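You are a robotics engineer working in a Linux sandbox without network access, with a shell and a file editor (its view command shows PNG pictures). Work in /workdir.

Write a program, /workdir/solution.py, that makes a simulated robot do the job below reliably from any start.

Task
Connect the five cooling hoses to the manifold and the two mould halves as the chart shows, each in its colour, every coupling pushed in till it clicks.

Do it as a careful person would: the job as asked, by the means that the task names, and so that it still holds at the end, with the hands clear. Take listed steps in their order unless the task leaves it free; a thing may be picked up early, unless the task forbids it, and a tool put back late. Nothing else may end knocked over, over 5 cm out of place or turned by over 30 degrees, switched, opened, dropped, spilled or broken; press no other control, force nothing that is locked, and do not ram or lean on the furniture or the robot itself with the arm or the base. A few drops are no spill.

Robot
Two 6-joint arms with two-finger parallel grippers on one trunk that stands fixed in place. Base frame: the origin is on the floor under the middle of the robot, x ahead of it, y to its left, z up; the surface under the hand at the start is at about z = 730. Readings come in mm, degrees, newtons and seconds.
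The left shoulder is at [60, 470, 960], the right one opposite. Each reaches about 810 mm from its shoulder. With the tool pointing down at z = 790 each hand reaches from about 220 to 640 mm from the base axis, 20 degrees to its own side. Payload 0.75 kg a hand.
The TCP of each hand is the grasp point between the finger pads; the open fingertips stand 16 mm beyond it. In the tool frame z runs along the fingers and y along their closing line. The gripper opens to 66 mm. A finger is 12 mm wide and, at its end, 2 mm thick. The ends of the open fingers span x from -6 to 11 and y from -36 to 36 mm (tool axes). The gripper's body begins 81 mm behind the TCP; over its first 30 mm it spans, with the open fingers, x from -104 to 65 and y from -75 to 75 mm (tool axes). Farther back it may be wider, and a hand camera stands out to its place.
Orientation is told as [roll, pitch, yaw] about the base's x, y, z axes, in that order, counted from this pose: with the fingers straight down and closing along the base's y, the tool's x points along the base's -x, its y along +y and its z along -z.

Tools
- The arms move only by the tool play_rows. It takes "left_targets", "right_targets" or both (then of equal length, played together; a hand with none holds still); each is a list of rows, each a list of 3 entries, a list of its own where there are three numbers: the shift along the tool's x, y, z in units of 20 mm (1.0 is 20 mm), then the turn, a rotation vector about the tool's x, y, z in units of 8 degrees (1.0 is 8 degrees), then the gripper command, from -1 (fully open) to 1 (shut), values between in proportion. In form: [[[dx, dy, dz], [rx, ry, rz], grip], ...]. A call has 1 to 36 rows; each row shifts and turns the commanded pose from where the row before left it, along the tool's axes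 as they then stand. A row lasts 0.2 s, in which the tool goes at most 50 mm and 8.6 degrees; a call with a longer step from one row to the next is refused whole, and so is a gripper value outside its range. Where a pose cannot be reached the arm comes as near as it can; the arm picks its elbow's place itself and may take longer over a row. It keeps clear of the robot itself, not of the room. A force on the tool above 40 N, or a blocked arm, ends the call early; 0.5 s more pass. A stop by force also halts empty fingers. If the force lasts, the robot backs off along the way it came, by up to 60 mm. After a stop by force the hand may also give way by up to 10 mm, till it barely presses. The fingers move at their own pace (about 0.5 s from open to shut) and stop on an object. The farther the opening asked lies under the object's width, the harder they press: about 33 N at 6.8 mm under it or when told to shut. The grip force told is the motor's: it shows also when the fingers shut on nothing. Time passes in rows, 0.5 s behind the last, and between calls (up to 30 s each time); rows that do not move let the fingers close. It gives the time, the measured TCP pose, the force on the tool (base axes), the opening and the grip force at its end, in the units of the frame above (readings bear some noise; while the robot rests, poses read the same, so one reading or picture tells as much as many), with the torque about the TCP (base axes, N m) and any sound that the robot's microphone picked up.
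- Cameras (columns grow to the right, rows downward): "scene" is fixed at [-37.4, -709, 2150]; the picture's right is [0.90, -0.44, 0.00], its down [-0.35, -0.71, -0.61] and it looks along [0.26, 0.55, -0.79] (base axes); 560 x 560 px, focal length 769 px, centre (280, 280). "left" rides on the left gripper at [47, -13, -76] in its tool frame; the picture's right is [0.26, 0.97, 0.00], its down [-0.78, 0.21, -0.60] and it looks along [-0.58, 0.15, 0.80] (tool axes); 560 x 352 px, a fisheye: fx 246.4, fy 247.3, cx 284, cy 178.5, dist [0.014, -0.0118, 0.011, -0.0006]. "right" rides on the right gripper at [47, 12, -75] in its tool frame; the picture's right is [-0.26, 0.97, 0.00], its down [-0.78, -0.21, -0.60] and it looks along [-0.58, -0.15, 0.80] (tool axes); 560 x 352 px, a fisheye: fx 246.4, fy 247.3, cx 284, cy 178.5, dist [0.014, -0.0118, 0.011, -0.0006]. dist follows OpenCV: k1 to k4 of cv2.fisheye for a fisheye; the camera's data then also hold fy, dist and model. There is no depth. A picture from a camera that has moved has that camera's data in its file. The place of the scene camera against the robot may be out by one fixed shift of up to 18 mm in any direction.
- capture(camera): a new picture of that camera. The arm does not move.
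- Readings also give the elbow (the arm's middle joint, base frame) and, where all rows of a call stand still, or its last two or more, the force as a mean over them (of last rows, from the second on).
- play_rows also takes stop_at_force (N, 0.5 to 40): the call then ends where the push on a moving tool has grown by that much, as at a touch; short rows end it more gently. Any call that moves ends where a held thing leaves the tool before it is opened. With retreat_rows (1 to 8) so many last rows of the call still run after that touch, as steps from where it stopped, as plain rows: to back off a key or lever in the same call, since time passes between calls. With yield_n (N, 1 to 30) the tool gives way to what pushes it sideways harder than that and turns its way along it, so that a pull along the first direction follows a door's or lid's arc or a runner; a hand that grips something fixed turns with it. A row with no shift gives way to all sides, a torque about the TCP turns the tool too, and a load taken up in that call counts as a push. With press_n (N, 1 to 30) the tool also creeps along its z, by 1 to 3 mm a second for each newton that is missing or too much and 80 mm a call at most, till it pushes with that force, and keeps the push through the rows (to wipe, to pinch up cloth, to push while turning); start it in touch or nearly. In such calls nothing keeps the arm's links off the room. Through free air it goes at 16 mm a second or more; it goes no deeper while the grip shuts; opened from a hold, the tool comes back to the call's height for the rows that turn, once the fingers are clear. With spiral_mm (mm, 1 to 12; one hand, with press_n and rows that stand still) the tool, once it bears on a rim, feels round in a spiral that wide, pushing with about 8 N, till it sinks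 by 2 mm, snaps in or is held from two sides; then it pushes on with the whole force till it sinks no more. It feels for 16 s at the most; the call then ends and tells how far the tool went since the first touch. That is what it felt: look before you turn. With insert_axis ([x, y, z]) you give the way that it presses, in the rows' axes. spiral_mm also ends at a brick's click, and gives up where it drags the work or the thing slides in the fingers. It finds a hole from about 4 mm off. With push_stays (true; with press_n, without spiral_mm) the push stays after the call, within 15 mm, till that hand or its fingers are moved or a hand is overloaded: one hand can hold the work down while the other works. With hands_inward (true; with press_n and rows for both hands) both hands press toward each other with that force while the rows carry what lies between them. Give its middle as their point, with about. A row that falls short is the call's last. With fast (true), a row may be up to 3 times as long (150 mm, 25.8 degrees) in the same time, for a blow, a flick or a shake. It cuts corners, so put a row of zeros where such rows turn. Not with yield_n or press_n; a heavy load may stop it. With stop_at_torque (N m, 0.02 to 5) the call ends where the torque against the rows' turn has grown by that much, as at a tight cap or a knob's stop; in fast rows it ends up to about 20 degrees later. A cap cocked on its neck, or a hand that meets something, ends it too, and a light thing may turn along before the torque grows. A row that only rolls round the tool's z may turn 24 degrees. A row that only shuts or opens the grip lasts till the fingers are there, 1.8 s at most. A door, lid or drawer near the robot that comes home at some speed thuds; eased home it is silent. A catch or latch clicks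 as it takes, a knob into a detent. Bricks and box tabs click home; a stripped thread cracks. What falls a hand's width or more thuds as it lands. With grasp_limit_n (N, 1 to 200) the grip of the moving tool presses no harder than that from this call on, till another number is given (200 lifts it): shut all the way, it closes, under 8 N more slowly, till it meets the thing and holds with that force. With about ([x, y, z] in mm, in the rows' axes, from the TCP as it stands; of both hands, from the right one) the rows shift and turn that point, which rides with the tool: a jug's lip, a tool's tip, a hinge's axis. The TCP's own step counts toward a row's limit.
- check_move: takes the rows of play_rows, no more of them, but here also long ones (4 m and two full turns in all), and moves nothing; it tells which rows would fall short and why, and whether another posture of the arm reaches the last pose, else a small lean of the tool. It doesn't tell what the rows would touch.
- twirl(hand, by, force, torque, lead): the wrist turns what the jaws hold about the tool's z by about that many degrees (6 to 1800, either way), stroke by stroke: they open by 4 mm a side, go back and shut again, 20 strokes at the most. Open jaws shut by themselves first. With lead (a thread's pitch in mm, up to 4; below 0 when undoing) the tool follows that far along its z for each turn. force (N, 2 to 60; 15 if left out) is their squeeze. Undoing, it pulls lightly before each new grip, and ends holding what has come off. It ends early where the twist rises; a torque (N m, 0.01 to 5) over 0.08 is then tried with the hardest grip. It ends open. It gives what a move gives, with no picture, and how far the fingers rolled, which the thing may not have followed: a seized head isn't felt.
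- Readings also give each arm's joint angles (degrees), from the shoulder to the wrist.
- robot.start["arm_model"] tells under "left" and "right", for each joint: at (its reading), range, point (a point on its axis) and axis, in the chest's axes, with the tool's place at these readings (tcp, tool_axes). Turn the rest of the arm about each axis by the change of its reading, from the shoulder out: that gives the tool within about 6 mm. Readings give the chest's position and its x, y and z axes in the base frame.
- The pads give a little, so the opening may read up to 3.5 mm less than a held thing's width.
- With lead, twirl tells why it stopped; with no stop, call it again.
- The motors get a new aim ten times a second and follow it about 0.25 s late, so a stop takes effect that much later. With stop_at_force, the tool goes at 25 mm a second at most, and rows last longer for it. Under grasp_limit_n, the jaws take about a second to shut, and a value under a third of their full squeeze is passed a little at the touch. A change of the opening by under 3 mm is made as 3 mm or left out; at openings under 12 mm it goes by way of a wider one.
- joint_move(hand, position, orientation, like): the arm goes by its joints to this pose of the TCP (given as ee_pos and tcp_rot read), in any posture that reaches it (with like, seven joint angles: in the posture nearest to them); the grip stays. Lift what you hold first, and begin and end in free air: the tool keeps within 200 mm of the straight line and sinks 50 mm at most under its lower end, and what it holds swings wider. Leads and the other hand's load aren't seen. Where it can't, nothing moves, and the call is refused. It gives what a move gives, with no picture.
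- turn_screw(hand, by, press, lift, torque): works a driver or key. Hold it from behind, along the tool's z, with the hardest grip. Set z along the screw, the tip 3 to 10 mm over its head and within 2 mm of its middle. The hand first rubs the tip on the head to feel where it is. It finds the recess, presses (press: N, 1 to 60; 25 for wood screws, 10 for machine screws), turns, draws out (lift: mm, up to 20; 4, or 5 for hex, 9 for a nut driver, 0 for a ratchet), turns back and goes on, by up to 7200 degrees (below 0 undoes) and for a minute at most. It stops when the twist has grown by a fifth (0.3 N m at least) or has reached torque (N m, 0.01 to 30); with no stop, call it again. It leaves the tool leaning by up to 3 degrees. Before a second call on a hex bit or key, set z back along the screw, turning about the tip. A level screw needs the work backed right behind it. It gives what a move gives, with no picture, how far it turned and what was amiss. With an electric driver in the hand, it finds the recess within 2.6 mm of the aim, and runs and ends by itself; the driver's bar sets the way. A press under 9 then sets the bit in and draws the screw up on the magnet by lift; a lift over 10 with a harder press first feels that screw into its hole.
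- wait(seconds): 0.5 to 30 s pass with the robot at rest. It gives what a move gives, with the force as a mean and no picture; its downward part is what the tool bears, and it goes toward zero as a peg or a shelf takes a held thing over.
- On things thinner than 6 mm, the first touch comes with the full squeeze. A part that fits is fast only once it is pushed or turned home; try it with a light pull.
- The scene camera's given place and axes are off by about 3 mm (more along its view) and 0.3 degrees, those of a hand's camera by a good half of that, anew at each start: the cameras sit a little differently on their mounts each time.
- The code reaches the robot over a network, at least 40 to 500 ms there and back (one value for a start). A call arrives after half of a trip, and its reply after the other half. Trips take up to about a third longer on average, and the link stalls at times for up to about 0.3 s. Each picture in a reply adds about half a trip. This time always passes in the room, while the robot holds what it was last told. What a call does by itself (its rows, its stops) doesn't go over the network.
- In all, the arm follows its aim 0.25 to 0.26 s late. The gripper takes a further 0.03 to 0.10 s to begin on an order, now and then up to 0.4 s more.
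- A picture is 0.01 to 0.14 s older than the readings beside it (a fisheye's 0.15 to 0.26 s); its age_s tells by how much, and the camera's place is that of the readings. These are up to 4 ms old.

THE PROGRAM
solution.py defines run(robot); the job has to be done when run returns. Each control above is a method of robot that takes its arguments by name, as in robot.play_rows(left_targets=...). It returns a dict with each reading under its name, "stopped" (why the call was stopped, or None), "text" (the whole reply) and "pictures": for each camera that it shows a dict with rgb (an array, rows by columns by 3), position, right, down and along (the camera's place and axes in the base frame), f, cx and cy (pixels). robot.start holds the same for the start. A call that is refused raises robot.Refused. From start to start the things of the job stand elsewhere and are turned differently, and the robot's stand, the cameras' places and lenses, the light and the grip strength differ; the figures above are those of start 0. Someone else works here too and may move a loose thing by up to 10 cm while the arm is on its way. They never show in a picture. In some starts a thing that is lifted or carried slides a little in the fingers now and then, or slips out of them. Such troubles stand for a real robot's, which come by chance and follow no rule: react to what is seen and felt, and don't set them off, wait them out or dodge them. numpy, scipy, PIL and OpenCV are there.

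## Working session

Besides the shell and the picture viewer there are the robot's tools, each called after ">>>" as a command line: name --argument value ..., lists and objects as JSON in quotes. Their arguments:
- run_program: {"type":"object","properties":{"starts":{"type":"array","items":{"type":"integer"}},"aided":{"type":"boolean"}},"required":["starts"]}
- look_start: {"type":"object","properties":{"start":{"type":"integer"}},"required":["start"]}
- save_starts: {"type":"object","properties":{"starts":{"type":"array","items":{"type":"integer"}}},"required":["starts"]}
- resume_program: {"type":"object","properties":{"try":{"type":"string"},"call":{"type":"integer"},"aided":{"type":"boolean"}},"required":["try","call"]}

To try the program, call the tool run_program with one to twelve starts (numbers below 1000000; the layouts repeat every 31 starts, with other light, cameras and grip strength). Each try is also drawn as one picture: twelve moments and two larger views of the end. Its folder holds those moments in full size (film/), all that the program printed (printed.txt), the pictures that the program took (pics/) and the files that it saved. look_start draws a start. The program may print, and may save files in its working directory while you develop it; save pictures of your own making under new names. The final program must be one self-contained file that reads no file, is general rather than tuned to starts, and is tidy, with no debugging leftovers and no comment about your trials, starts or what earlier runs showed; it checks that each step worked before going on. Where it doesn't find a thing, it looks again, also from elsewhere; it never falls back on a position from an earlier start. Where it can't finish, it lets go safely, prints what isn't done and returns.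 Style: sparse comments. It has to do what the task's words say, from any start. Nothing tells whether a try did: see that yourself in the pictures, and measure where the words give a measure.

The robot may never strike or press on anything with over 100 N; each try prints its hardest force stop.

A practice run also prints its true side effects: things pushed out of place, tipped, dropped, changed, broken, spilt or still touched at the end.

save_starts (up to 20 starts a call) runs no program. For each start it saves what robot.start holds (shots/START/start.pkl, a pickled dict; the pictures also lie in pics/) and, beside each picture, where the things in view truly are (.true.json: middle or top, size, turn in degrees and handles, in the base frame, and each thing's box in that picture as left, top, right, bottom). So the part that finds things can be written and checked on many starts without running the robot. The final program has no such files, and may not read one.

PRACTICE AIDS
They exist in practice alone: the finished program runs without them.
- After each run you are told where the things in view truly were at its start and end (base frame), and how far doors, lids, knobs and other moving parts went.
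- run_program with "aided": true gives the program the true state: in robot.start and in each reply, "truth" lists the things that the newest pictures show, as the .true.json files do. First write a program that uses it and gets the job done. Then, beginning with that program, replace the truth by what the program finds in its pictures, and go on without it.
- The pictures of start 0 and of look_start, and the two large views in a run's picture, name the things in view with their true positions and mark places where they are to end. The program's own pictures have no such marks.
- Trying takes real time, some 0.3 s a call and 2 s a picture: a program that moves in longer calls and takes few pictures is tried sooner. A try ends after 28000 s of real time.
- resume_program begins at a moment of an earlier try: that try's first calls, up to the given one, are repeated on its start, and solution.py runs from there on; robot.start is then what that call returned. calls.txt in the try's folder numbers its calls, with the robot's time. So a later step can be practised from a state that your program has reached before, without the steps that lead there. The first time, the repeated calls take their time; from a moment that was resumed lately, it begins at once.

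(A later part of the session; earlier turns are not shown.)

```bash
cd /workdir && ls src old && wc -l src/*.py && cat src/f_plan.py
```

```text
old:
a_geo_old.py
base0.py
base1.py
e1.py
e2.py
e3.py
e4.py
e5.py
e6.py
final_1025.py
src_0045
src_0200
src_0410
src_0530
src_0630
src_0810
src_1015
src_1926
src_2145
src_2330
st.py
st2.py
st3.py
st4.py
st5.py
st6.py
st7.py
st8.py
st9.py
x_old.py

src:
a_geo.py
b_view.py
c_cal.py
d_arm.py
e_see.py
f_plan.py
g_act.py
h_job.py
y_log.py
z_4.py
z_c1.py
z_e1.py
z_e2.py
z_e3.py
z_e4.py
z_e5.py
z_final.py
z_h.py
z_r2.py
z_run.py
z_s1.py
z_s2.py
z_t1.py
z_t2.py
   206 src/a_geo.py
   119 src/b_view.py
   125 src/c_cal.py
   153 src/d_arm.py
   343 src/e_see.py
   404 src/f_plan.py
   290 src/g_act.py
   165 src/h_job.py
    62 src/y_log.py
     6 src/z_4.py
    27 src/z_c1.py
    34 src/z_e1.py
    23 src/z_e2.py
    31 src/z_e3.py
    36 src/z_e4.py
    26 src/z_e5.py
     6 src/z_final.py
    12 src/z_h.py
    16 src/z_r2.py
     6 src/z_run.py
    11 src/z_s1.py
    34 src/z_s2.py
    15 src/z_t1.py
    25 src/z_t2.py
  2175 total
# ---------------------------------------------------------------- planning grasps

def box_points(low, high, spacing=16):
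    return np.array(list(product(*[np.linspace(a, b, int((b - a) / spacing) + 2) for a, b in zip(low, high)])))


FINE_FINGER = np.array([np.interp(np.arange(-FINGER_TIP, 78, 6), -FINGER[:, 0], column) for column in FINGER.T]).T
HAND_BODY = np.vstack([box_points((-24, -75, -79), (24, 75, -78)), box_points((-33, -75, -101), (33, 75, -100)),
                       box_points((42, -30, -95), (66, 30, -65)), box_points((-104, -35, -91), (-60, 35, -90))])


def hand_points(opening):
    return np.vstack([finger_points(opening, FINE_FINGER)[:, :, [0, 1, 4, 5, 8, 9]].reshape(-1, 3), HAND_BODY])


def room_clearance(arm, pose, points):
    """How far the hand's points keep from all that is fixed, less a margin that grows toward the wrist."""
    p, R = tool_frame(pose)
    places = points @ R.T + p
    distances = [block_distance(places), box_distance(arm.calibration.to_base(places, R)[0], *ROBOT_STAND)]
    distances += [box_distance(places, *box) for box in KEEP_OUT]
    return (np.min(distances, 0) - .05 * norm(points - HELD_POINT)).min()


def feasible(arm, poses, opening):
    """Whether the hand can follow the poses without a limit, a wrist flip or a knock."""
    if min(map(arm.spare_reach, poses)) < 10:
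        return False
    q = arm.joints(poses[0])
    path = np.array([q] + arm.path(poses[1:], poses[0], q))
    if not arm.chain.well_within_limits(path) or np.abs(np.diff(path, axis=0)).max() > np.radians(30):
        return False
    points = hand_points(opening)
    return all(arm.spare_reach(pose) > 10 and room_clearance(arm, pose, points) > 1
               for a, b in zip(poses, poses[1:]) for pose in np.linspace(a, b, 4))


def backed_off(pose, distance):
    return moved(pose, -distance * tool_frame(pose)[1][:, 2])


def at_height(pose, height):
    return np.r_[pose[:2], height, pose[3:]]


def hose_balls(hoses, held=None, around=None):
    """Middles and radii of balls that fill the hoses, but for the stretch of one that is to be grasped."""
    balls = [np.zeros((0, 4))]
    for hose in hoses:
        line = hose.fine_line()
        own = [np.c_[line, np.full(len(line), HOSE_RADIUS)]]
        own += [np.c_[end.at(np.arange(-20, 21, 5)), [5, 5, 7, 8, 8, 8, 7, 4, 4]] for end in hose.ends]
        own = np.vstack(own)
        balls.append(own[norm(own[:, :3] - around) > 40] if hose is held else own)
    return np.vstack(balls)


def ball_clearance(pose, opening, balls):
    """How far the balls keep from the space that the finger ends sweep."""
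    p, R = tool_frame(pose)
    x, y, z = ((balls[:, :3] - p) @ R).T
    outside = np.c_[np.abs(x) - 6 - .3 * np.clip(FINGER_TIP - z, 0, 40), np.abs(y) - opening / 2 - 2, z - FINGER_TIP]
    return np.min(norm(np.maximum(outside, 0)) + np.minimum(outside.max(1), 0) - balls[:, 3], initial=30)


def headroom(pose, coupling, balls):
    """How far the balls over a coupling keep from the space that it sweeps when the hand backs off."""
    p, R = tool_frame(pose)
    balls = balls[balls[:, 2] > coupling.centre[2] + 6]
    ends = np.sort((coupling.at([-HALF_COUPLING, HALF_COUPLING]) - p) @ R[:, 0])
    return np.min(box_distance((balls[:, :3] - p) @ R[:, :2], (ends[0], -7), (ends[1], 7)) - balls[:, 3], initial=30)


@dataclass(eq=False)
class Grasp:
    """A way to take a coupling or, with no coupling given, a stretch of hose."""
    arm: Arm
    colour: str
    middle: np.ndarray
    axis: np.ndarray
    pitch: float
    roll: float
    opening: float
    coupling: Coupling = None
    cost: float = 0.
    turns: int = 0
    draw: np.ndarray = None

    @property
    def radius(self):
        return SLEEVE_RADIUS if self.coupling else HOSE_RADIUS

    @property
    def grounded(self):
        return self.middle[2] < SLEEVE_RADIUS + 5 and self.middle[0] > TABLE_EDGE

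    @property
    def flat(self):
        return self.grounded and abs(rise_of(self.axis)) < 8

    def pose(self):
        """The pose in which the shut fingers just reach what the thing lies on."""
        pose = np.r_[self.middle, yaw_of(self.axis) + 360 * self.turns, self.pitch + rise_of(self.axis), self.roll]
        p, R = tool_frame(pose)
        lowest = (finger_points(2 * self.radius, FINGER[:1]) @ R[2] + p[2]).min()
        floor = 0 if self.grounded and not self.coupling else self.middle[2] - SLEEVE_RADIUS
        return backed_off(pose, (floor - lowest) / -R[2, 2])

    def way_in(self):
        pose = self.pose()
        return [at_height(backed_off(pose, 55), TRAVEL_HEIGHT), backed_off(pose, 55), pose]

    def way_out(self):
        pose = self.pose()
        lifted = backed_off(pose, 55)
        return [lifted, np.r_[min(lifted[0], -85), lifted[1], max(CARRY_HEIGHT, lifted[2]), pose[3], self.pitch, 0]]

    def moved_to(self, coupling):
        way = np.sign(self.axis @ self.coupling.axis)
        grasp = replace(self, middle=coupling.at((self.middle - self.coupling.centre) @ self.coupling.axis),
                        axis=way * coupling.axis, coupling=coupling)
        return grasp.turned_near(self.pose()[3])

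    def turned_near(self, yaw):
        return replace(self, turns=round((yaw - yaw_of(self.axis)) / 360))


def rated_grasps(arms, colour, middle, axis, coupling, balls, pitches, rolls, failures):
    """Grasps at one place that keep clear of the room and the other hoses, each with a cost."""
    if not arms or middle[2] < HOSE_RADIUS - .5:
        return
    balls = balls[norm(balls[:, :3] - middle) < 90]
    for pitch, roll in product(pitches, rolls):
        grasp = Grasp(arms[0], colour, middle, axis, pitch, roll, 0, coupling)
        pose, rated = grasp.pose(), []
        above = headroom(pose, coupling, balls) if coupling else np.inf
        for play in (7, 4.5, 2.5) if above > 1 else ():
            opening = 2 * (grasp.radius + play)
            hoses = ball_clearance(pose, opening, balls)
            room = room_clearance(arms[0], pose, hand_points(opening)) if hoses > -2 else 0
            if room > 1:
                rated.append((8 / play + 6 * ramp(hoses, 5, -2) ** 2 + 4 * ramp(room, 7, 1) ** 2, opening))
        for arm in arms if rated else ():
            cost, opening = min(rated)
            cost += (roll / 11) ** 2 + 4 * ramp(above, 9, 1) + 3 * ramp(arm.spare_reach(pose), 70, 10)
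            cost += sum(3 + 3 * (old.arm is arm) + (old.roll == roll) for old in failures if norm(old.middle - middle) < 20)
            if arm.spare_reach(pose) > 10:
                yield replace(grasp, arm=arm, opening=opening, cost=cost)


def plugging_pose(arm, socket, pitch):
    """The pose at a socket, rolled about its axis to spare the arm's reach and keep the wrist bent, and its cost."""
    def strain(pose):
        q = arm.joints(moved(pose, -30 * AHEAD))
        return (8 * ramp(arm.spare_reach(pose), 120, 10) ** 2 + 3 * ramp(np.degrees(abs(q[4])), 20, 0)
                + 3 * ramp(arm.hardest_push(q), 27, 20) + (pose[5] / 25) ** 2)
    pose = min((np.r_[SOCKETS[socket] - 17 * AHEAD, 0, pitch, roll] for roll in range(-32, 33, 8)), key=strain)
    return pose, strain(pose)


def way_to_socket(grasp, socket):
    """Poses from the grasp to the socket. The hand turns early, so that the hose bows away from the mould."""
    way = grasp.way_out()
    seated = plugging_pose(grasp.arm, socket, grasp.pitch)[0]
    front = at_height(moved(seated, -55 * AHEAD), CARRY_HEIGHT)
    if grasp.draw is not None:
        way.append(np.r_[grasp.draw, way[-1][2:]])
    return way + [way[-1] + (front - way[-1]) * [.4, .4, .4, .65, .4, .4], front, seated]


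def draw_from_edge(hose, end, socket):
    """Where to draw an end first, if the other one would else be swept over the table's edge."""
    far = hose.line[-1 if end is hose.ends[0] else 0]
    pulled = max(norm(far - SOCKETS[socket]) + 20 - HOSE_LENGTH[hose.colour], 0)
    if hose.sockets() or far[0] - .4 * pulled > TABLE_EDGE + 45:
        return None
    taut = HOSE_LENGTH[hose.colour] + max(pulled, 30) + 30
    aside = np.sign(end.centre[1] - far[1]) * np.sqrt(taut ** 2 - (far[0] + 100) ** 2)
    return np.array([-100, np.clip(far[1] + aside, TABLE_TOP[0][1], TABLE_TOP[1][1])])


def plan_plugging(arms, hoses, hose, end, socket, failures):
    """The best grasp with which a coupling can be carried into a socket, or None."""
    balls = hose_balls(hoses, hose, end.centre)
    first = hose.ends[0].socket
    usual_yaw = 70 * np.sign(SOCKETS[socket][1] - SOCKETS[first][1]) if first else 0
    pitches, rolls, grasps = (20, 26, 33), (0, 7, -7, 14, -14, 20, -20), []
    strains = {(arm, pitch): plugging_pose(arm, socket, pitch) for arm in arms for pitch in pitches}
    able = [arm for arm in arms if arm.spare_reach(strains[arm, pitches[-1]][0]) > 15]
    for along in (-4, -8, 0):
        for grasp in rated_grasps(able, end.colour, end.at(along), end.axis, end, balls, pitches, rolls, failures):
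            grasp.cost += abs(along + 4) / 3 + (grasp.pitch - 20) / 5 + strains[grasp.arm, grasp.pitch][1]
            if grasp.cost < 18:
                grasps.append(grasp.turned_near(usual_yaw))
    for grasp in sorted(grasps, key=lambda grasp: grasp.cost)[:40]:
        if feasible(grasp.arm, grasp.way_in() + way_to_socket(grasp, socket), 16):
            drawing = replace(grasp, draw=draw_from_edge(hose, end, socket))
            return drawing if feasible(grasp.arm, way_to_socket(drawing, socket), 16) else grasp
    return None


# ---------------------------------------------------------------- the order of the work

def loop_depth(socket):
    """How far a finished hose stands out from the sockets' face."""
    return 73 + .3 * HOSE_LENGTH[COLOUR_AT[socket]]


@lru_cache
def finished_loop(first, second):
    """Roughly where a hose runs once both its ends are plugged, seen from above."""
    a, b = (SOCKETS[socket][:2] - [SEATED + HALF_COUPLING, 0] for socket in (first, second))
    depth, bulge = (loop_depth(first) + a[0]) / .75, unit(a - b) * (230 - norm(a - b)) / 3
    return curve(a, bulge - [depth, 0], b, -bulge - [depth, 0], 50)


def snag_cost(line, far, socket, legs):
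    """How badly the end at a line's start gets hooked, on its way to a socket, by legs of loops that it passes under."""
    harmless, cost = sorted((far[1], SOCKETS[socket][1])), 0
    for leg in legs:
        along = SOCKETS[leg][1]
        x, y, z = line[np.abs(line[:, 1] - along).argmin()]
        if abs(y - along) < 20 and z < max(10, 52 + .22 * x):
            cost += 10 * ramp(abs(along - np.clip(along, *harmless)), 20, 100) * ramp(x + loop_depth(leg), 10, 45)
    return cost


def end_of(line):
    return line[0] + HALF_COUPLING * unit(line[0] - line[2])


def overhangs(line):
    return end_of(line)[0] < TABLE_EDGE + 5


@dataclass(eq=False)
class Move:
    """One end of a hose goes to a socket. Its costs: snags, the end lying under a loop, and all that follows."""
    hose: Hose
    which: int
    socket: str
    snags: float
    cover: float
    sequel: float = 0.
    pushing: bool = False

    SHIFT = 6.

    def shifting(self):
        return self.SHIFT + self.snags / 2

    def cost(self):
        return min(self.snags + self.cover, self.shifting()) + self.sequel


class Order:
    """Estimates the cost of the work that is left, which depends on the order of the hoses and the link that each gets."""

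    def __init__(self, hoses):
        self.unfinished = frozenset(hose for hose in hoses if len(hose.sockets()) < 2)
        self.plugged = {socket for hose in hoses for socket in hose.sockets()}
        self.legs = frozenset(self.plugged - {socket for hose in self.unfinished for socket in hose.sockets()})
        self.riders = {hose: {other for other in self.unfinished - {hose} if other.lies_on(hose)} for hose in self.unfinished}
        self.least = lru_cache(None)(lambda hoses, legs: min(map(Move.cost, self.moves(hoses, legs)), default=0))

    @staticmethod
    def move(hose, which, socket, line, far, legs):
        gaps = [norm(finished_loop(a, b) - end_of(line)[:2]).min() for _, a, b in CHART if a in legs]
        return Move(hose, which, socket, snag_cost(line, far, socket, legs), Move.SHIFT * ramp(min(gaps, default=99), 35, 15))

    def first_move(self, hose, which, link, legs):
        """The move of a loose hose's end. It pulls the other end along the row, or pushes it if that lies too near."""
        line, socket = hose.line_from(which), link[which]
        move = self.move(hose, which, socket, line, line[-1], legs)
        way = np.sign(line[-1, 1] - line[0, 1])
        pushed = .72 * HOSE_LENGTH[hose.colour] - way * (line[-1, 1] - SOCKETS[socket][1])
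        pulled = int(np.clip(-pushed / Survey.STRIDE, 0, len(line) - 5))
        tail = line[::-1][pulled:pulled + len(line) // 2] + [-15, way * max(pushed, 0), 0]
        second = self.move(hose, 1 - which, link[1 - which], tail, SOCKETS[socket], legs)
        move.pushing = pushed > 80 or end_of(line[::-1])[0] > 0 or overhangs(line[::-1])
        over_edge = ramp(pushed, -45, -10) * ramp(end_of(line[::-1])[0], TABLE_EDGE + 68, TABLE_EDGE + 38)
        move.sequel = second.cost() + 8 * ramp(pushed, -30, 100) + 10 * move.pushing + 12 * over_edge
        return move

    def moves(self, hoses, legs):
        """All ways to go on with these hoses left and these legs of finished loops."""
        for hose, (colour, *link) in product(hoses, CHART):
            if colour != hose.colour or set(link) & (self.plugged | legs) != set(hose.sockets()):
                continue
            if hose.sockets():
                (socket,), line = set(link) - set(hose.sockets()), hose.line_from(1)
                moves = [self.move(hose, 1, socket, line, line[-1], legs)]
            else:
                link = link if hose.line[0, 1] > hose.line[-1, 1] else link[::-1]
                moves = [self.first_move(hose, which, link, legs) for which in (0, 1)]
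            for move in moves:
                move.sequel += 3 * len(self.riders[hose] & hoses) + self.least(hoses - {hose}, legs | set(link))
                yield move


class Shift:
    """Plans how to lay an end of a hose where it lies clear and can be plugged from."""

    def __init__(self, arms, hoses, legs, move, failures):
        self.arms, self.hoses, self.legs, self.failures = arms, hoses, legs, failures
        self.hose, self.socket, self.snagged = move.hose, move.socket, move.snags > 1
        self.line, self.end = move.hose.line_from(move.which), move.hose.end(move.which)
        self.far, self.tethered = self.line[-1, :2], bool(move.hose.sockets())

    def grasps(self, survey):
        """Grasps on the coupling or on the hose behind it, each with the way and the distance to the coupling."""
        line, colour = self.line, self.hose.colour
        outermost = line[:, 0] if self.end else np.minimum.accumulate(line[::-1, 0])[::-1]
        seen = (survey.at(COLOURS.index(colour), line.copy()) > .6) & (outermost > TABLE_EDGE)
        places = [(self.end.at(-4), self.end.axis, 4, self.end)] if self.end else []
        places += [(line[n], unit(line[n - 2] - line[n + 2]), HALF_COUPLING + n * Survey.STRIDE, None)
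                   for n in range(2, len(line) - 8 - 4 * self.tethered, 2) if seen[n - 1:n + 2].all()][:11]
        options = []
        for (middle, toward, ahead, coupling), way in product(places, (1, -1)):
            balls = hose_balls(self.hoses, self.hose, middle)
            snags = snag_cost(line[int(ahead / Survey.STRIDE):], self.far, self.socket, self.legs)
            grasps = list(rated_grasps(self.arms, colour, middle, way * toward, coupling, balls, (0, 20), (0, 13, -13, 26, -26), self.failures))
            for grasp in sorted(grasps, key=lambda grasp: grasp.cost)[:4]:
                options.append((grasp.cost + ahead / 25 + 2 * snags, grasp.turned_near(0), toward, ahead))
        return [option[1:] for option in sorted(options, key=lambda option: option[0])]

    def leash(self, grasp, ahead):
        """How far the hand may go from a plugged other end."""
        return max(HOSE_LENGTH[grasp.colour] - ahead, norm(self.far - grasp.middle[:2]) + 5) if self.tethered else np.inf

    def places(self, grasp, toward, ahead, drawn):
        """Where the grasped point may go and by how much it turns, the best first."""
        options = np.mgrid[-240:-50:15, -640:140:15, -120:121:15].reshape(3, -1).T.astype(float)
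        points, turns = options[:, :2], options[:, 2]
        axes = heading(yaw_of(toward) + turns)[:, :2]
        centres = points + ahead * axes
        now, far = grasp.middle[:2], self.far
        chords = norm(far - points)
        bend_now, bends = wrap(yaw_of(toward) - yaw_of(now - far)), wrap(yaw_of(axes) - yaw_of(points - far))
        others = cKDTree(hose_balls([hose for hose in self.hoses if hose is not self.hose])[:, :2])
        room = np.min([others.query(centres + along * axes)[0] for along in (-20, 0, 20)], 0)
        forward = np.maximum(((points - drawn[:2]) * axes).sum(1), 0)
        costs = (norm(points - drawn[:2]) / 70 + np.abs(turns) / 40 + forward * max(ahead - 100, 0) / 3000
                 + np.abs(centres[:, 1] - SOCKETS[self.socket][1]) / 300 + 3 * ramp(np.minimum(points, centres)[:, 0], -170, -230)
                 + ((bends - bends.clip(*sorted((0, bend_now)))) / 25) ** 2
                 + 9 * ramp(room, 30 + ahead / 8, 6) ** 2 + 2 * ramp(others.query(points)[0], 22, 6)
                 + np.maximum(box_distance(centres, *LAY_DOWN), 0) + 99 * (chords > self.leash(grasp, ahead)))
        for place in [now + ahead * toward[:2]] + [old.middle[:2] for old in self.failures]:
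            costs += 5 * ramp(norm(centres - place), 45, 20)
        if self.tethered:
            # A plugged hose that is laid down slack springs straight, out over the table's edge.
            aside = (centres[:, 1] - far[1]) * np.sign(SOCKETS[self.socket][1] - far[1])
            slack = np.maximum(.82 * HOSE_LENGTH[grasp.colour] - np.abs(aside), 0)
            squeezed = np.maximum(.75 * (HOSE_LENGTH[grasp.colour] - ahead) - chords, 0)
            costs += (slack / 30) ** 2 + 7 * (aside < 0) + (squeezed / 20) ** 2
        else:
            pushed = np.maximum(norm(far - now) - chords, 0)
            slid = far + pushed[:, None] * unit(far - self.line[-4, :2])
            costs += (pushed / 50) ** 2 + np.maximum(box_distance(slid, *TABLE_TOP) - max(box_distance(far, *TABLE_TOP), 0), 0) / 4
        return options[np.argsort(costs)[:min(250, np.sum(costs < 30))]]

    def can_plug(self, end):
        def can(arm, turn):
            grasp = Grasp(arm, end.colour, end.centre, heading(yaw_of(end.axis) + turn), 26, 0, 16, end).turned_near(0)
            return arm.spare_reach(grasp.pose()) > 30 and feasible(arm, grasp.way_in() + way_to_socket(grasp, self.socket), 16)
        return any(can(arm, -15) and can(arm, 15) for arm in self.arms)

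    def aloft(self, pose, grasp, toward, ahead, extra=0):
        """The pose so high that the drooping end clears the other hoses, and tipped up if it hangs over the table's edge."""
        hanging = overhangs(self.line)
        rise = np.sqrt(max((self.leash(grasp, ahead) - 12 * hanging) ** 2 - norm(pose[:2] - self.far) ** 2, 0))
        height = max(CARRY_HEIGHT, min(45 + .75 * ahead + extra, TRAVEL_HEIGHT + 60 * hanging, SOCKET_HEIGHT + rise))
        return np.r_[pose[:2], height, pose[3], pose[4] + hanging * min(ahead / 6, 35) * np.sign(grasp.axis @ toward), pose[5]]

    def way_back(self, grasp, toward, ahead):
        """Poses that lift the end and draw it back from under other hoses, or out from behind the sockets' face."""
        lifted, drawn = grasp.way_out()
        drawn = moved(drawn, -heading(yaw_of(toward)) * min(ahead + 10, 75) * (grasp.coupling is None))
        if self.line[0, 0] > 0:
            drawn[:2] = min(max(-ahead - 35, -180), drawn[0]), self.line[self.line[:, 0] > 0][-1, 1]
            drawn[3] += wrap(yaw_of(drawn[:2] - self.far) - yaw_of(lifted[:2] - self.far))
        drawn[:2] = drawn[:2].clip(np.add(TABLE_TOP[0], 15), np.subtract(TABLE_TOP[1], (70, 15)))
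        drawn = self.aloft(drawn, grasp, toward, ahead, 60 * self.snagged)
        return [lifted, at_height(drawn, max(lifted[2], drawn[2]))]

    def plan(self, survey):
        """A grasp and the poses to follow with it, or None."""
        def possible(grasp, ahead, way):
            return (all(norm(pose[:2] - self.far) <= self.leash(grasp, ahead) for pose in way)
                    and feasible(grasp.arm, grasp.way_in(), grasp.opening) and feasible(grasp.arm, grasp.way_in() + way, 16))

        options = ((grasp, toward, ahead, self.way_back(grasp, toward, ahead)) for grasp, toward, ahead in self.grasps(survey))
        second_best = None
        for grasp, toward, ahead, (lifted, drawn) in islice((o for o in options if possible(o[0], *o[2:])), 6):
            for place in self.places(grasp, toward, ahead, drawn):
                axis = heading(yaw_of(toward) + place[2])
                useful = self.can_plug(Coupling(grasp.colour, np.r_[place[:2], SLEEVE_RADIUS] + ahead * axis, axis))
                down = np.r_[place[:2], 30, lifted[3] + place[2], grasp.pitch, 0]
                way = [lifted, drawn, self.aloft(down, grasp, toward, ahead), at_height(down, CARRY_HEIGHT), down]
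                if (useful or not second_best) and possible(grasp, ahead, way):
                    second_best = grasp, way
                    if useful:
                        return grasp, way
        return second_best
```

```bash
cd /workdir && cat src/g_act.py
```

```text
# ---------------------------------------------------------------- handling the hoses

def sighted(views, grasp, within):
    """The grasp, moved to where close pictures show the thing."""
    if grasp.coupling:
        guess = grasp.coupling
        if grasp.flat:
            guess = replace(guess, centre=np.r_[guess.centre[:2], SLEEVE_RADIUS], axis=heading(yaw_of(guess.axis)))
        fit = CouplingFit(views, guess)
        seen = fit.solve([5, 5, 2 * len(views)], [8, 3 * len(views)])
        # A hose of its colour alongside makes a coupling seem larger, and so higher.
        if grasp.flat and abs(seen.centre[2] - SLEEVE_RADIUS) > 3.5:
            seen = fit.solve([5, 5, .3], [8, 1])
        pr('hover', seen.centre, seen.centre - grasp.coupling.centre, '%.0f %.0f m %.2f' % (yaw_of(seen.axis), rise_of(seen.axis), seen.match), truth_near(seen.centre))
        if seen.match > .25 and seen.is_near(grasp.coupling, within, 20):
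            return grasp.moved_to(seen)
    else:
        offsets = np.outer(np.arange(-within, within + .1, .5), unit(cross(UP, grasp.axis)))
        strips = grasp.middle + offsets[:, None] + np.outer(np.arange(-12, 13, 3), grasp.axis)
        shown = sample(views[-1].maps, views[-1].project(strips))[..., COLOURS.index(grasp.colour)].mean(1)
        shown = ndi.gaussian_filter1d(shown, 5, mode='constant')
        best = np.argmax(shown - norm(offsets) / 60)
        pr('hover hose', offsets[best], '%.2f' % shown[best])
        if shown[best] > .45:
            return replace(grasp, middle=grasp.middle + offsets[best])
    raise Setback('it is not where it was')


def touch_down(rig, arm, pose, beyond):
    """Lowers the fingers by steps till they bear on something or are so far beyond the pose. Gives their height over it."""
    rig.move(arm, backed_off(pose, 14))
    height, stalls = np.inf, 0
    for distance in np.arange(5, -beyond - 10, -3.):
        rig.move(arm, backed_off(pose, distance), free=False, pace=5)
        last, height = height, arm.pose()[2] - pose[2]
        pr('down', distance, arm.pose() - pose, arm.force)
        stalls = stalls + 1 if last - height < 1.2 else 0
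        if height < -beyond:
            break
        if stalls >= (1 if arm.force[2] > 4 else 2):
            rig.move(arm, arm.pose(), free=False)
            break
    return height


def pick(rig, grasp):
    """Looks at the thing from close by, lowers the fingers round it and shuts them. Gives the grasp as made."""
    arm, other = grasp.arm, rig.other(grasp.arm)
    above, hover, _ = grasp.way_in()
    arm.grip = 1 - grasp.opening / 33
    rig.swing({arm: above, other: PARKED[other.side]})
    side_views = []
    if grasp.coupling and not grasp.flat:
        across = unit(cross(UP, grasp.axis))
        rig.move(arm, moved(hover, 20 * UP - 40 * np.copysign(1, across[0]) * across), rest=2)
        side_views.append(rig.look(arm))
    rig.move(arm, hover, rest=2)
    grasp = sighted([*side_views, rig.look(arm)], grasp, 14)
    rig.move(arm, backed_off(grasp.pose(), 24), rest=2)
    with suppress(Setback):
        grasp = sighted([*side_views, rig.look(arm)], grasp, 8)
    pose = grasp.pose()
    rig.move(arm, backed_off(pose, 24), rest=2)
    rig.settle(arm, backed_off(pose, 22), tries=2)
    if touch_down(rig, arm, pose, 5 if grasp.grounded else .5) > 4.5 + abs(grasp.roll) / 8:
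        raise Setback('the fingers came down on something')
    rig.jaws(arm, 0 if grasp.coupling else 3)
    pr('shut', arm.opening, arm.pose() - pose, arm.force)
    if not -3.6 < arm.opening - 2 * grasp.radius < 1:
        raise Setback('the fingers did not shut on it')
    arm.laden = True
    return grasp


def carry(rig, arm, way):
    """Follows the poses with a hose in the hand. Goes back along them if it is caught."""
    for n, pose in enumerate(way):
        with suppress(Setback):
            rig.move(arm, pose, pace=12, free=False)
        pr('carry', n, arm.pose()[:3] - pose[:3], arm.force, arm.opening)
        if arm.opening < 3:
            raise Setback('the hose slipped out')
        if norm(arm.pose()[:3] - pose[:3]) > 17:
            rig.move(arm, *way[max(n - 1, 0)::-1], pace=12, free=False)
            lower(rig, arm)
            rig.jaws(arm, 25)
            arm.laden = False
            raise Setback('the hose is caught')
        arm.learn_sag()


def lower(rig, arm):
    """Lowers a hand by steps, till the fingers are on the table or on what lies there."""
    pose = arm.pose()
    for height in (30, 22, 15, 9):
        rig.move(arm, at_height(pose, height), free=False, pace=8)
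        if arm.pose()[2] > height + 4:
            return


def let_go(rig, arm):
    """Opens the fingers and draws the hand up out of the hoses."""
    rig.jaws(arm, max(25, arm.opening))
    arm.laden = False
    clear = backed_off(arm.pose(), 45)
    rig.move(arm, clear, at_height(clear, max(clear[2], TRAVEL_HEIGHT)), pace=14)


def push(rig, arm, aim, force):
    """Pushes toward the socket while the hand circles about a pose, a little under it, so that the coupling does not jam."""
    aim = np.r_[arm.pose()[0] + 1, aim[1], aim[2] - .08 * force, aim[3:]]
    circle = [moved(aim, (turn / 4, .1 * force * np.sin(turn), .2 * force * np.cos(turn))) for turn in np.arange(1, 7) * np.pi / 3]
    with suppress(Setback):
        rig.move(arm, *circle, moved(aim, 2 * AHEAD), free=False, force=min(force, arm.hardest_push(arm.q)) * AHEAD)


def push_home(rig, arm, goal, forces):
    """Pushes ever harder till a click is heard or the fingers have slid to the goal, and steers them to stay in line with it."""
    aim = goal.copy()
    for force in forces:
        if rig.clicked or arm.pose()[0] > goal[0]:
            break
        aim[1:3] += .8 * (goal - arm.pose())[1:3]
        push(rig, arm, aim, force)
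        pr('push', force, (arm.pose() - goal)[:3] + 15 * AHEAD, arm.force)
    relax(rig, arm)


def relax(rig, arm):
    for _ in range(3):
        with suppress(Setback):
            return rig.move(arm, arm.pose(), free=False)


def push_from_behind(rig, arm, rear, tries=3):
    """Takes the hose at a coupling's rear, where the fingers cannot slide, and pushes till it clicks. Tells whether it was there."""
    for back, higher in ((6, 2), (-1, 1.5), (7, 4))[:tries]:
        if rig.clicked:
            break
        pose = backed_off(moved(rear, -back * AHEAD), -3)
        rig.jaws(arm, 23)
        rig.move(arm, pose, pace=6)
        rig.settle(arm, pose)
        rig.jaws(arm, 0)
        pr('ferrule', arm.opening, arm.pose() - pose)
        if arm.opening < 4:
            return False
        push_home(rig, arm, moved(pose, (15 + back, 0, higher)), (12, 17, 21, 25, 28))
    return True


def reseat(rig, coupling, tries):
    """Pushes a coupling home that stands out of its socket. Tells whether it was there."""
    options = [(*plugging_pose(arm, coupling.socket, 20), arm) for arm in rig.arms]
    pose, _, arm = min(options, key=lambda option: option[1] + 100 * (option[2].spare_reach(option[0]) < 10))
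    pose[0], pose[2] = coupling.centre[0] - HALF_COUPLING, pose[2] + MOUTH[2]
    arm.grip, rig.clicked = 1 - 23 / 33, False
    rig.swing({arm: at_height(backed_off(pose, 55), TRAVEL_HEIGHT), rig.other(arm): PARKED[rig.other(arm).side]})
    rig.move(arm, backed_off(pose, 55), rest=2)
    seen = SeatedFit([rig.look(arm)], coupling).solve([4, 4, .5], [5, 1])
    pr('reseat', coupling.socket, seen.centre - SOCKETS[coupling.socket], seen.match, truth_near(seen.centre))
    if seen.match > .3:
        pose[:2] = seen.at(-HALF_COUPLING)[:2]
    rig.move(arm, backed_off(pose, 20))
    return push_from_behind(rig, arm, pose, tries)


class Plugging:
    """Brings the coupling in a hand into a socket by sight and pushes it home."""
    NUDGES = ((0, 0), (0, .5), (.4, -2.2), (.4, 2.3), (2.4, .5), (-2.2, 0), (2.2, -1.8), (0, 3.5), (0, 0))
    LOOKOUTS = ((-24, 0, 0), (-28, 0, -5), (-20, 2, 3), (-32, -3, 2), (-18, 0, -6))
    # A bright sleeve blooms in the picture, and a dark one loses its rim.
    SEEMS_NEARER = {'red': -1.2, 'blue': -1., 'yellow': 1.4}

    def __init__(self, rig, grasp, socket):
        self.rig, self.arm, self.socket = rig, grasp.arm, socket
        self.mouth = SOCKETS[socket] + MOUTH
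        self.way = way_to_socket(grasp, socket)
        p, R = tool_frame(np.r_[self.arm.pose()[:3], grasp.pose()[3:]])
        centre = (grasp.coupling.centre - p) @ R * [1, 0, 1]
        self.held = self.taken = replace(grasp.coupling, centre=centre, axis=grasp.coupling.axis @ R)
        self.farther = self.arm.farther

    def held_tip(self):
        """The tip in the tool frame. One finger hides part of the coupling, which so seems to lie toward the other."""
        tip = self.held.at(HALF_COUPLING)
        return tip + (self.farther + self.SEEMS_NEARER[self.held.colour]) * unit(tip - self.arm.camera) + .03 * self.arm.camera * LEFT

    def tip(self):
        p, R = tool_frame(self.arm.pose())
        return p + R @ self.held_tip() - self.mouth

    def pose_for(self, *tip):
        """The hand's pose with the coupling along the socket's axis and its tip so far from the mouth."""
        R = tool_frame(self.way[-1])[1]
        R = rot(cross(R @ self.held.axis, AHEAD)) @ R
        return pose_of(self.mouth + tip - R @ self.held_tip(), R)

    def look_from(self, pose):
        self.rig.move(self.arm, pose, rest=2)
        if self.arm.opening < 11:
            raise Setback('the coupling slipped out')
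        return self.rig.look(self.arm)

    def see_coupling(self, jolted):
        """Tips the hand forward to see against the table how the coupling sits in the fingers."""
        view = self.look_from(self.way[-1] + [-65, 0, -5, 0, -15, 0])
        p, R = view.tool
        seen = replace(self.taken, centre=p + R @ self.taken.centre, axis=R @ self.taken.axis)
        axes = np.c_[seen.axis, R[:, 1], cross(seen.axis, R[:, 1])]
        loose = 2 if jolted else 1
        seen = HeldFit([view], seen, blur=.6).solve([2 * loose, 1.5, 1.4 * loose], [.3, 2.5 * loose], axes)
        self.held = replace(seen, centre=(seen.centre - p) @ R, axis=seen.axis @ R)
        pr('held', self.held.centre, 'from', self.taken.centre, 'ang', np.degrees(np.arcsin(self.held.axis[1:])), '%.0f' % np.degrees(np.arcsin(self.taken.axis[2])), 'm %.2f' % seen.match, view.sockets, 'now', self.tip(), truth_near(seen.centre))
        if seen.match < .3:
            raise Setback('the coupling is not seen in the fingers')
        if room_clearance(self.arm, self.pose_for(8, 0, 0), hand_points(15)) < 0 or self.arm.spare_reach(self.pose_for(8, 0, 0)) < 5:
            raise Setback('the coupling sits badly in the fingers')

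    def see_socket(self):
        """Looks from places where the near finger leaves the socket in sight."""
        for n, tip in enumerate(self.LOOKOUTS):
            tip = rot(AHEAD * np.radians(self.way[-1][5])) @ (tip + .3 * self.arm.camera * LEFT)
            sockets = self.look_from(self.pose_for(*tip)).sockets
            pr('rings', sockets, self.tip())
            if self.socket in sockets or sockets and n >= 2:
                return
        raise Setback('the socket is not seen')

    def enter(self, across):
        """Tells whether the tip found the socket's mouth, and then pushes on till it clicks or the fingers slide."""
        rig, arm = self.rig, self.arm
        for depth in (-14, -8, -3.5):
            rig.move(arm, self.pose_for(depth, *across))
        pr('near', self.tip())
        rig.move(arm, self.pose_for(1.3, *across), free=False, pace=2)
        pr('touch', self.tip(), arm.force)
        aim, depths = self.pose_for(LATCH_DEPTH + 1, *across), []
        for force in (6, 10, 13):
            push(rig, arm, aim, force)
            pr('push', force, self.tip(), arm.force)
            aim[1:3] = arm.pose()[1:3]
            depths.append(self.tip()[0])
            gain = depths[-1] - depths[0]
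            if rig.clicked or force > 6 and (depths[-1] > 6.5 or gain > 2):
                push_home(rig, arm, aim, (14, 17, 20, 23))
                return True
            if depths[-1] < .8 or force > 6 and depths[-1] < 2.5 and gain < 1:
                break
        relax(rig, arm)
        return False

    def find_mouth(self):
        for misses, across in enumerate(self.NUDGES):
            self.see_coupling(misses > 0)
            self.see_socket()
            if self.enter(np.multiply(across, (np.sign(self.arm.chain.shoulder[1]), 1))):
                self.arm.farther += .5 * np.clip(self.farther - self.arm.farther, -3, 3)
                return
            # The tip met the face, which tells how far from the camera it truly is.
            self.farther -= 1.15 * np.clip(self.tip()[0] - .4, -4, 4)
            pr('missed', self.farther)
            self.rig.move(self.arm, self.pose_for(-12, 0, 0), pace=4)
        raise Setback('the coupling does not go in')

    def put_back(self):
        """Lays the coupling down as it lay, but beyond its socket, so that the hose is not pushed toward the table's edge."""
        pose, place = self.arm.pose(), self.way[1].copy()
        side = np.sign(place[3])
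        place[1] = side * max(side * place[1], side * pose[1] + 70)
        self.rig.move(self.arm, moved(pose, -20 * AHEAD), self.way[-2], place, pace=10, free=False)

    def run(self):
        rig, arm = self.rig, self.arm
        carry(rig, arm, self.way[:-1])
        rig.clicked = False
        try:
            self.find_mouth()
        except Setback:
            if not rig.clicked:
                self.put_back()
                raise
        rig.plugged.add(self.socket)
        arm.laden = False
        rear = self.mouth + (min(self.tip()[0], 7) - 2 * HALF_COUPLING) * AHEAD
        push_from_behind(rig, arm, np.r_[rear, self.pose_for(0, 0, 0)[3:]])
        if not rig.clicked:
            raise Setback('the coupling did not click')
```

```bash
cd /workdir && cat src/h_job.py src/z_final.py src/z_s1.py src/z_s2.py final.sh mk.sh res.py t4.py
```

```text
# ---------------------------------------------------------------- the job

class Job:
    ROUNDS = 45

    def __init__(self, robot):
        self.rig = Rig(robot)
        self.plugged = self.rig.plugged
        self.hoses, self.failures = [], []
        self.vain_rounds, self.shifts = 0, Counter()
        self.reseats, self.doubtful = Counter(), []

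    def all_plugged(self):
        return len(self.plugged) == len(SOCKETS)

    def find_mould(self):
        """Looks for the manifold's rings from several places, then shows the sockets to both hands."""
        rig = self.rig
        left, right = rig.arms
        for x, y, pitch in ((350, 220, 5), (300, 100, 5), (400, 320, 5), (280, 200, 25), (420, 120, 20), (300, 380, 20), (400, 20, 10)):
            rig.swing({left: np.array([x, y, 210, 0, pitch, 0.]), right: np.array([330, -300, 210, 0, 5, 0.])})
            rig.look(left)
            if rig.calibration.found:
                self.tour(SURVEY_STOPS[::-1])
                return

    def tour(self, stops):
        views = []
        for arm in self.rig.arms:
            arm.grip = -1.
        for stop in stops:
            self.rig.swing(dict(zip(self.rig.arms, stop)))
            views += [self.rig.look(arm) for arm in self.rig.arms]
        return views

    def look_round(self):
        """Surveys the table, from other places after rounds that brought nothing."""
        aside = (0, 0, 35, -35)[self.vain_rounds % 4]
        self.vain_rounds += 1
        survey = Survey(self.tour(SURVEY_STOPS + aside * np.array([0, 1, 0, -.25, 0, 0])))
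        self.hoses = [hose for colour in COLOURS for hose in survey.hoses(colour, self.plugged, self.hoses)]
        show(self, survey)
        return survey

    def options(self, moves):
        """The cheapest moves, each with a cost and a grasp to plug its end at once, or with none to shift the end first."""
        for move in sorted(moves, key=lambda move: move.cost() + move.hose.distance() / 30)[:8]:
            hose, end = move.hose, move.hose.end(move.which)
            allowed = not move.pushing or self.vain_rounds >= 8
            cost = move.sequel + hose.distance() / 30 + 3 * (not hose.sure)
            if allowed or overhangs(hose.line_from(move.which)):
                yield cost + move.shifting() + 1.5 * (1 + self.shifts[move.socket]), move, None
            known = end and (hose.sure or not hose.sockets())
            grasp = allowed and known and plan_plugging(self.rig.arms, self.hoses, hose, end, move.socket, self.failures)
            pr('  option', hose.colour, move.which, move.socket, '%.0f' % hose.line[:, 0].mean(), 'snags %.1f cover %.1f sequel %.1f' % (move.snags, move.cover, move.sequel), grasp and '%s %.1f' % (grasp.arm.side, grasp.cost))
            if grasp:
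                yield cost + move.snags + .4 * grasp.cost, move, grasp

    def plug(self, grasp, socket):
        pr('PLUG', grasp.colour, socket, grasp.arm.side, grasp.pose(), grasp.opening, tag('plug' + socket))
        self.failures.append(grasp)
        Plugging(self.rig, pick(self.rig, grasp), socket).run()
        print(f'The {grasp.colour} hose clicked into socket {socket}.')
        self.failures.pop()
        self.reseats.clear()
        self.shifts.clear()
        self.vain_rounds = 0

    def shift(self, grasp, way, socket):
        """Lays an end that is hidden, snagged, hemmed in or out of reach at a better place."""
        pr('SHIFT', grasp.colour, socket, grasp.arm.side, grasp.coupling is not None, grasp.pose(), grasp.opening, 'by', way[1][:4], '%.0f' % way[2][2], 'to', way[-1][:4], tag('shift'))
        self.failures.append(grasp)
        self.shifts[socket] += 1
        pick(self.rig, grasp)
        carry(self.rig, grasp.arm, way[:-1])
        lower(self.rig, grasp.arm)
        grasp.arm.laden = False

    def step(self, survey):
        """Makes the cheapest move. Hoses that are begun, behind the sockets' face or at the table's edge go first."""
        order = Order(self.hoses)
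        moves = list(order.moves(order.unfinished, order.legs))
        pressing = ([move for move in moves if move.hose.sockets()],
                    [move for move in moves if move.hose.line[:, 0].max() > 5],
                    [move for move in moves if move.hose.line[:, 0].min() < TABLE_EDGE + 18])
        for group in (*pressing, moves) if self.vain_rounds % 5 else (moves,):
            for _, move, grasp in sorted(self.options(group), key=lambda option: option[0]):
                if grasp:
                    return self.plug(grasp, move.socket)
                plan = Shift(self.rig.arms, self.hoses, order.legs, move, self.failures).plan(survey)
                if plan:
                    return self.shift(*plan, move.socket)

    def look_at_seats(self):
        """How much farther out than its neighbours each plugged coupling stands; endless if it is not seen."""
        rig, seats = self.rig, {socket: (seated_in(socket), np.inf) for socket in sorted(self.plugged)}
        for side, sockets, pose in CHECK_STOPS:
            arm, sockets = rig.arms[SIDES.index(side)], self.plugged & set(sockets)
            if sockets:
                arm.grip = -1.
                rig.swing({arm: at_height(pose, TRAVEL_HEIGHT), rig.other(arm): PARKED[rig.other(arm).side]})
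                rig.move(arm, pose, rest=2)
                view = rig.look(arm)
                fits = [SeatedFit([view], seated_in(socket)).solve([5, 4, .5], [5, 1]) for socket in sorted(sockets)]
                pr('seats', *['%s %s %.2f' % (f.socket, f.centre - SOCKETS[f.socket], f.match) for f in fits])
                fits = [fit for fit in fits if fit.match > .3]
                usual = np.median([fit.centre[0] for fit in fits] + [-SEATED])
                seats.update({fit.socket: (fit, usual - fit.centre[0]) for fit in fits})
        return dict(seats.values())

    def check_seats(self):
        """Pushes couplings home again that stand out, at the end also those that do by a little. Tells whether none was due."""
        seats = self.look_at_seats()
        self.doubtful = [coupling.socket for coupling, out in seats.items() if out > 2]
        due = [coupling for coupling, out in seats.items()
               if self.reseats[coupling.socket] < (2 if out > 2 else out > .6 and self.all_plugged())]
        for coupling in due:
            pr('RESEAT', coupling.socket, coupling.centre, '%.1f' % seats[coupling], tag('reseat'))
            self.reseats[coupling.socket] += 1
            if not reseat(self.rig, coupling, 3 if seats[coupling] > 2 else 1) and seats[coupling] == np.inf:
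                self.plugged.remove(coupling.socket)
            self.clear_hands()
        return not due

    def clear_hands(self):
        """Lays down what a hand still holds, and lifts both hands clear."""
        for arm in self.rig.arms:
            if arm.laden and arm.opening > 3:
                with suppress(Setback):
                    lower(self.rig, arm)
            for _ in range(3):
                if arm.laden or arm.pose()[2] < TRAVEL_HEIGHT - 25:
                    with suppress(Setback):
                        let_go(self.rig, arm)

    def work(self):
        """Works by rounds till all couplings are seen to be home. After any trouble it lets go and plans anew."""
        troubled = False
        for _ in range(self.ROUNDS):
            try:
                if not self.rig.calibration.found:
                    self.find_mould()
                    continue
                if troubled or self.vain_rounds % 4 == 3 or self.all_plugged():
                    troubled = False
                    if self.check_seats() and self.all_plugged():
                        self.rig.swing({arm: PARKED[arm.side] for arm in self.rig.arms})
                        return
                if not self.all_plugged():
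                    tag('survey')
                    self.step(self.look_round())
            except Exception as trouble:
                print(f'{type(trouble).__name__}: {trouble}')
                pr('SETBACK', trouble, '' if isinstance(trouble, Setback) else traceback.format_exc())
                troubled = any(arm.pose()[2] < CARRY_HEIGHT + 20 and arm.grip > 0 for arm in self.rig.arms)
            self.clear_hands()

    def report(self):
        undone = [socket for socket in SOCKETS if socket not in self.plugged or socket in self.doubtful]
        for socket in undone:
            print(f'Not done: no {COLOUR_AT[socket]} hose is seen to be home in socket {socket}.')
        if not undone:
            print('All five hoses are connected.')


def run(robot):
    job = Job(robot)
    job.work()
    job.report()
def run(robot):
    job = begin(robot)
    for a in job.rig.arms: a.aim = a.q
    job.plugged.add('C')
    try:
        for a in job.rig.arms:
            for pitch in (20,):
                pose, strain = plugging_pose(a, 'C', pitch); pr(a.side, pose, strain, a.spare_reach(pose), a.hardest_push(a.joints(moved(pose, -30 * AHEAD))), np.degrees(a.joints(pose)))
        job.check_seats(); job.look_at_seats()
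    except Exception: pr(traceback.format_exc())
    finally: save()
def tru(rig, arm, socket):
    o = rig.robot.capture(camera=arm.side)
    want = np.array([497, 372 + SOCKETS[socket][1], 775])
    c = min([t for t in o['truth'] if t['name'].endswith('coupling')], key=lambda t: norm(t['centre'] - want))
    return 'TRUE %s tilt %s' % (c['centre'], c['tilt'])
def exp(rig, arm, rear, tries=3):
    socket = STATE['socket']
    pose = backed_off(moved(rear, -6 * AHEAD), -3)
    rig.jaws(arm, 23); rig.move(arm, pose, pace=6); rig.settle(arm, pose); rig.jaws(arm, 0)
    pr('ferrule', arm.opening, arm.pose() - pose, tru(rig, arm, socket))
    aim = moved(pose, (0, 0, 2))
    push(rig, arm, aim, 12); pr('push 12', arm.pose() - pose, arm.force)
    for force in STATE['forces']:
        t0 = STATE['reply']['clock']
        if force > 0:
            with suppress(Setback):
                rig.move(arm, np.r_[arm.pose()[0] + 1, aim[1:]], free=False, force=force * AHEAD, rest=0)
            pr('shove', force, arm.pose() - pose, arm.force, np.degrees(arm.aim - arm.q), 'dt %.1f' % (STATE['reply']['clock'] - t0), tru(rig, arm, socket))
        else:
            r = rig.robot.play_rows(**{arm.side + '_targets': arm.still(12)}, press_n=-force, insert_axis=(AHEAD @ tool_frame(arm.pose())[1]).tolist())
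            arm.read(r); pr('press', force, arm.pose() - pose, arm.force, r.get(arm.side + '_mean force'), 'dt %.1f' % (r['clock'] - t0), r['text'][-600:].replace('\n', ' / '), tru(rig, arm, socket))
            arm.aim = arm.q
        relax(rig, arm)
    return True
push_from_behind = exp
def run(robot):
    job = begin(robot)
    for a in job.rig.arms: a.aim = a.q
    job.plugged.add('C')
    try:
        STATE.update(socket='C', forces=(36, 27, 30, 33, 36, -22, -30))
        c = seated_in('C'); c.centre[0] = -17; reseat(job.rig, c, 1); job.clear_hands()
    except Exception: pr(traceback.format_exc())
    finally: save()
cd /workdir; cat src/[a-w]_*.py src/z_final.py | grep -vE '^\s*(pr|tag|show)\(' | cat -s > /tmp/f.py
python3 - <<'P'
import re
s=open('/tmp/f.py').read()
s=re.sub(r'\n+(?=(def |class |@|# ----))', '\n\n\n', s)
s=re.sub(r'(\n@[^\n]*)\n+', r'\1\n', s)
s=re.sub(r'(\n# ----[^\n]*)\n+', r'\1\n\n', s)
open('/workdir/solution.py','w').write(s)
P
python3 -m py_compile solution.py; wc solution.py
cd /workdir; cat src/[a-w]_*.py src/y_log.py $1 > solution.py; python3 -m py_compile solution.py
# usage: res.py run call experiment.py  -> solution.py that restores the rig's state at that call
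exec(open('dev.py').read())
import base64,os,zlib
run,call,exp=sys.argv[1],int(sys.argv[2]),sys.argv[3]
L=load(run); st=L[0][2]
base=L[0][3].get('base',0); i=call-base
m=L[i][3]
if 'cal' in m: c=m['cal']
else:
    cal,V=views(run,i+1); c={k:getattr(cal,k) for k in ('x','P','found','seen_at','sightings')}
    for h in SIDES: m['arms'][h].update(camera=[v for v in V if v.side==h][-1].mount[0],grip=-1. if L[i][2][h+'_gripper_width']>60 else 1. if L[i][2][h+'_finger_force']>20 else 1-L[i][2][h+'_gripper_width']/33)
last=[e[2] for e in L[:i+1] if e[0]!='capture'][-1]
start={**{k:v for k,v in last.items() if k not in('pictures','truth')},'arm_model':st['arm_model'],'chest position':st['chest position']}
S=dict(start=start,cal=c,arms=m['arms'],base=call,job=m.get('job'))
open('/tmp/exp.py','w').write('RESUME = pickle.loads(__import__("zlib").decompress(__import__("base64").b64decode(%r)))\n'%base64.b64encode(zlib.compress(pickle.dumps(S)))+open(exp).read())
os.system('sh mk.sh /tmp/exp.py')
# offline planning: t4.py run:surveytag ...
exec(open('t5.py').read().split("if __name__")[0])
def tag(n): return ''
def show(*a): pass
class Done(Exception): pass
def pick(rig,g): raise Done
_L={}
def mkjob(run,tg):
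    if run not in _L: _L.clear(); _L[run]=rawlog(run)
    L=_L[run]; idx=[i for i,e in enumerate(L) if e[0]=='capture' and e[3]['tag']=='survey_'+tg][:8]
    class R: start=L[0][2]
    job=Job(R); vars(job.rig.calibration).update(L[min(idx[-1]+1,len(L)-1)][3]['cal'])
    job.plugged|=L[idx[0]][3]['job']['plugged']; job.vain_rounds=L[idx[0]][3]['job']['vain_rounds']
    job.survey=Survey([view_at(L,i) for i in idx]); job.hoses=[h for c in COLOURS for h in job.survey.hoses(c,job.plugged,[])]
    for h in job.hoses:
        if len(h.sockets())<2: pr('  ', h.colour, h.sure, *['%s %.0f m%.2f' % (e.socket or e.centre, yaw_of(e.axis), e.match) for e in h.ends], h.line[-1] if len(h.ends) < 2 else '')
    return job
if __name__=='__main__':
  ims=[]
  for a in sys.argv[1:]:
    print('==',a); job=mkjob(*a.split(':')); t=time.time()
    try: print(job.step(job.survey))
    except Done: pass
    print('time %.1f'%(time.time()-t)); ims.append(cv2.resize(topview(job.survey,job.hoses),None,fx=.6,fy=.6,interpolation=cv2.INTER_AREA))
  mont(ims,3,'v/a.png',sys.argv[1:])
```

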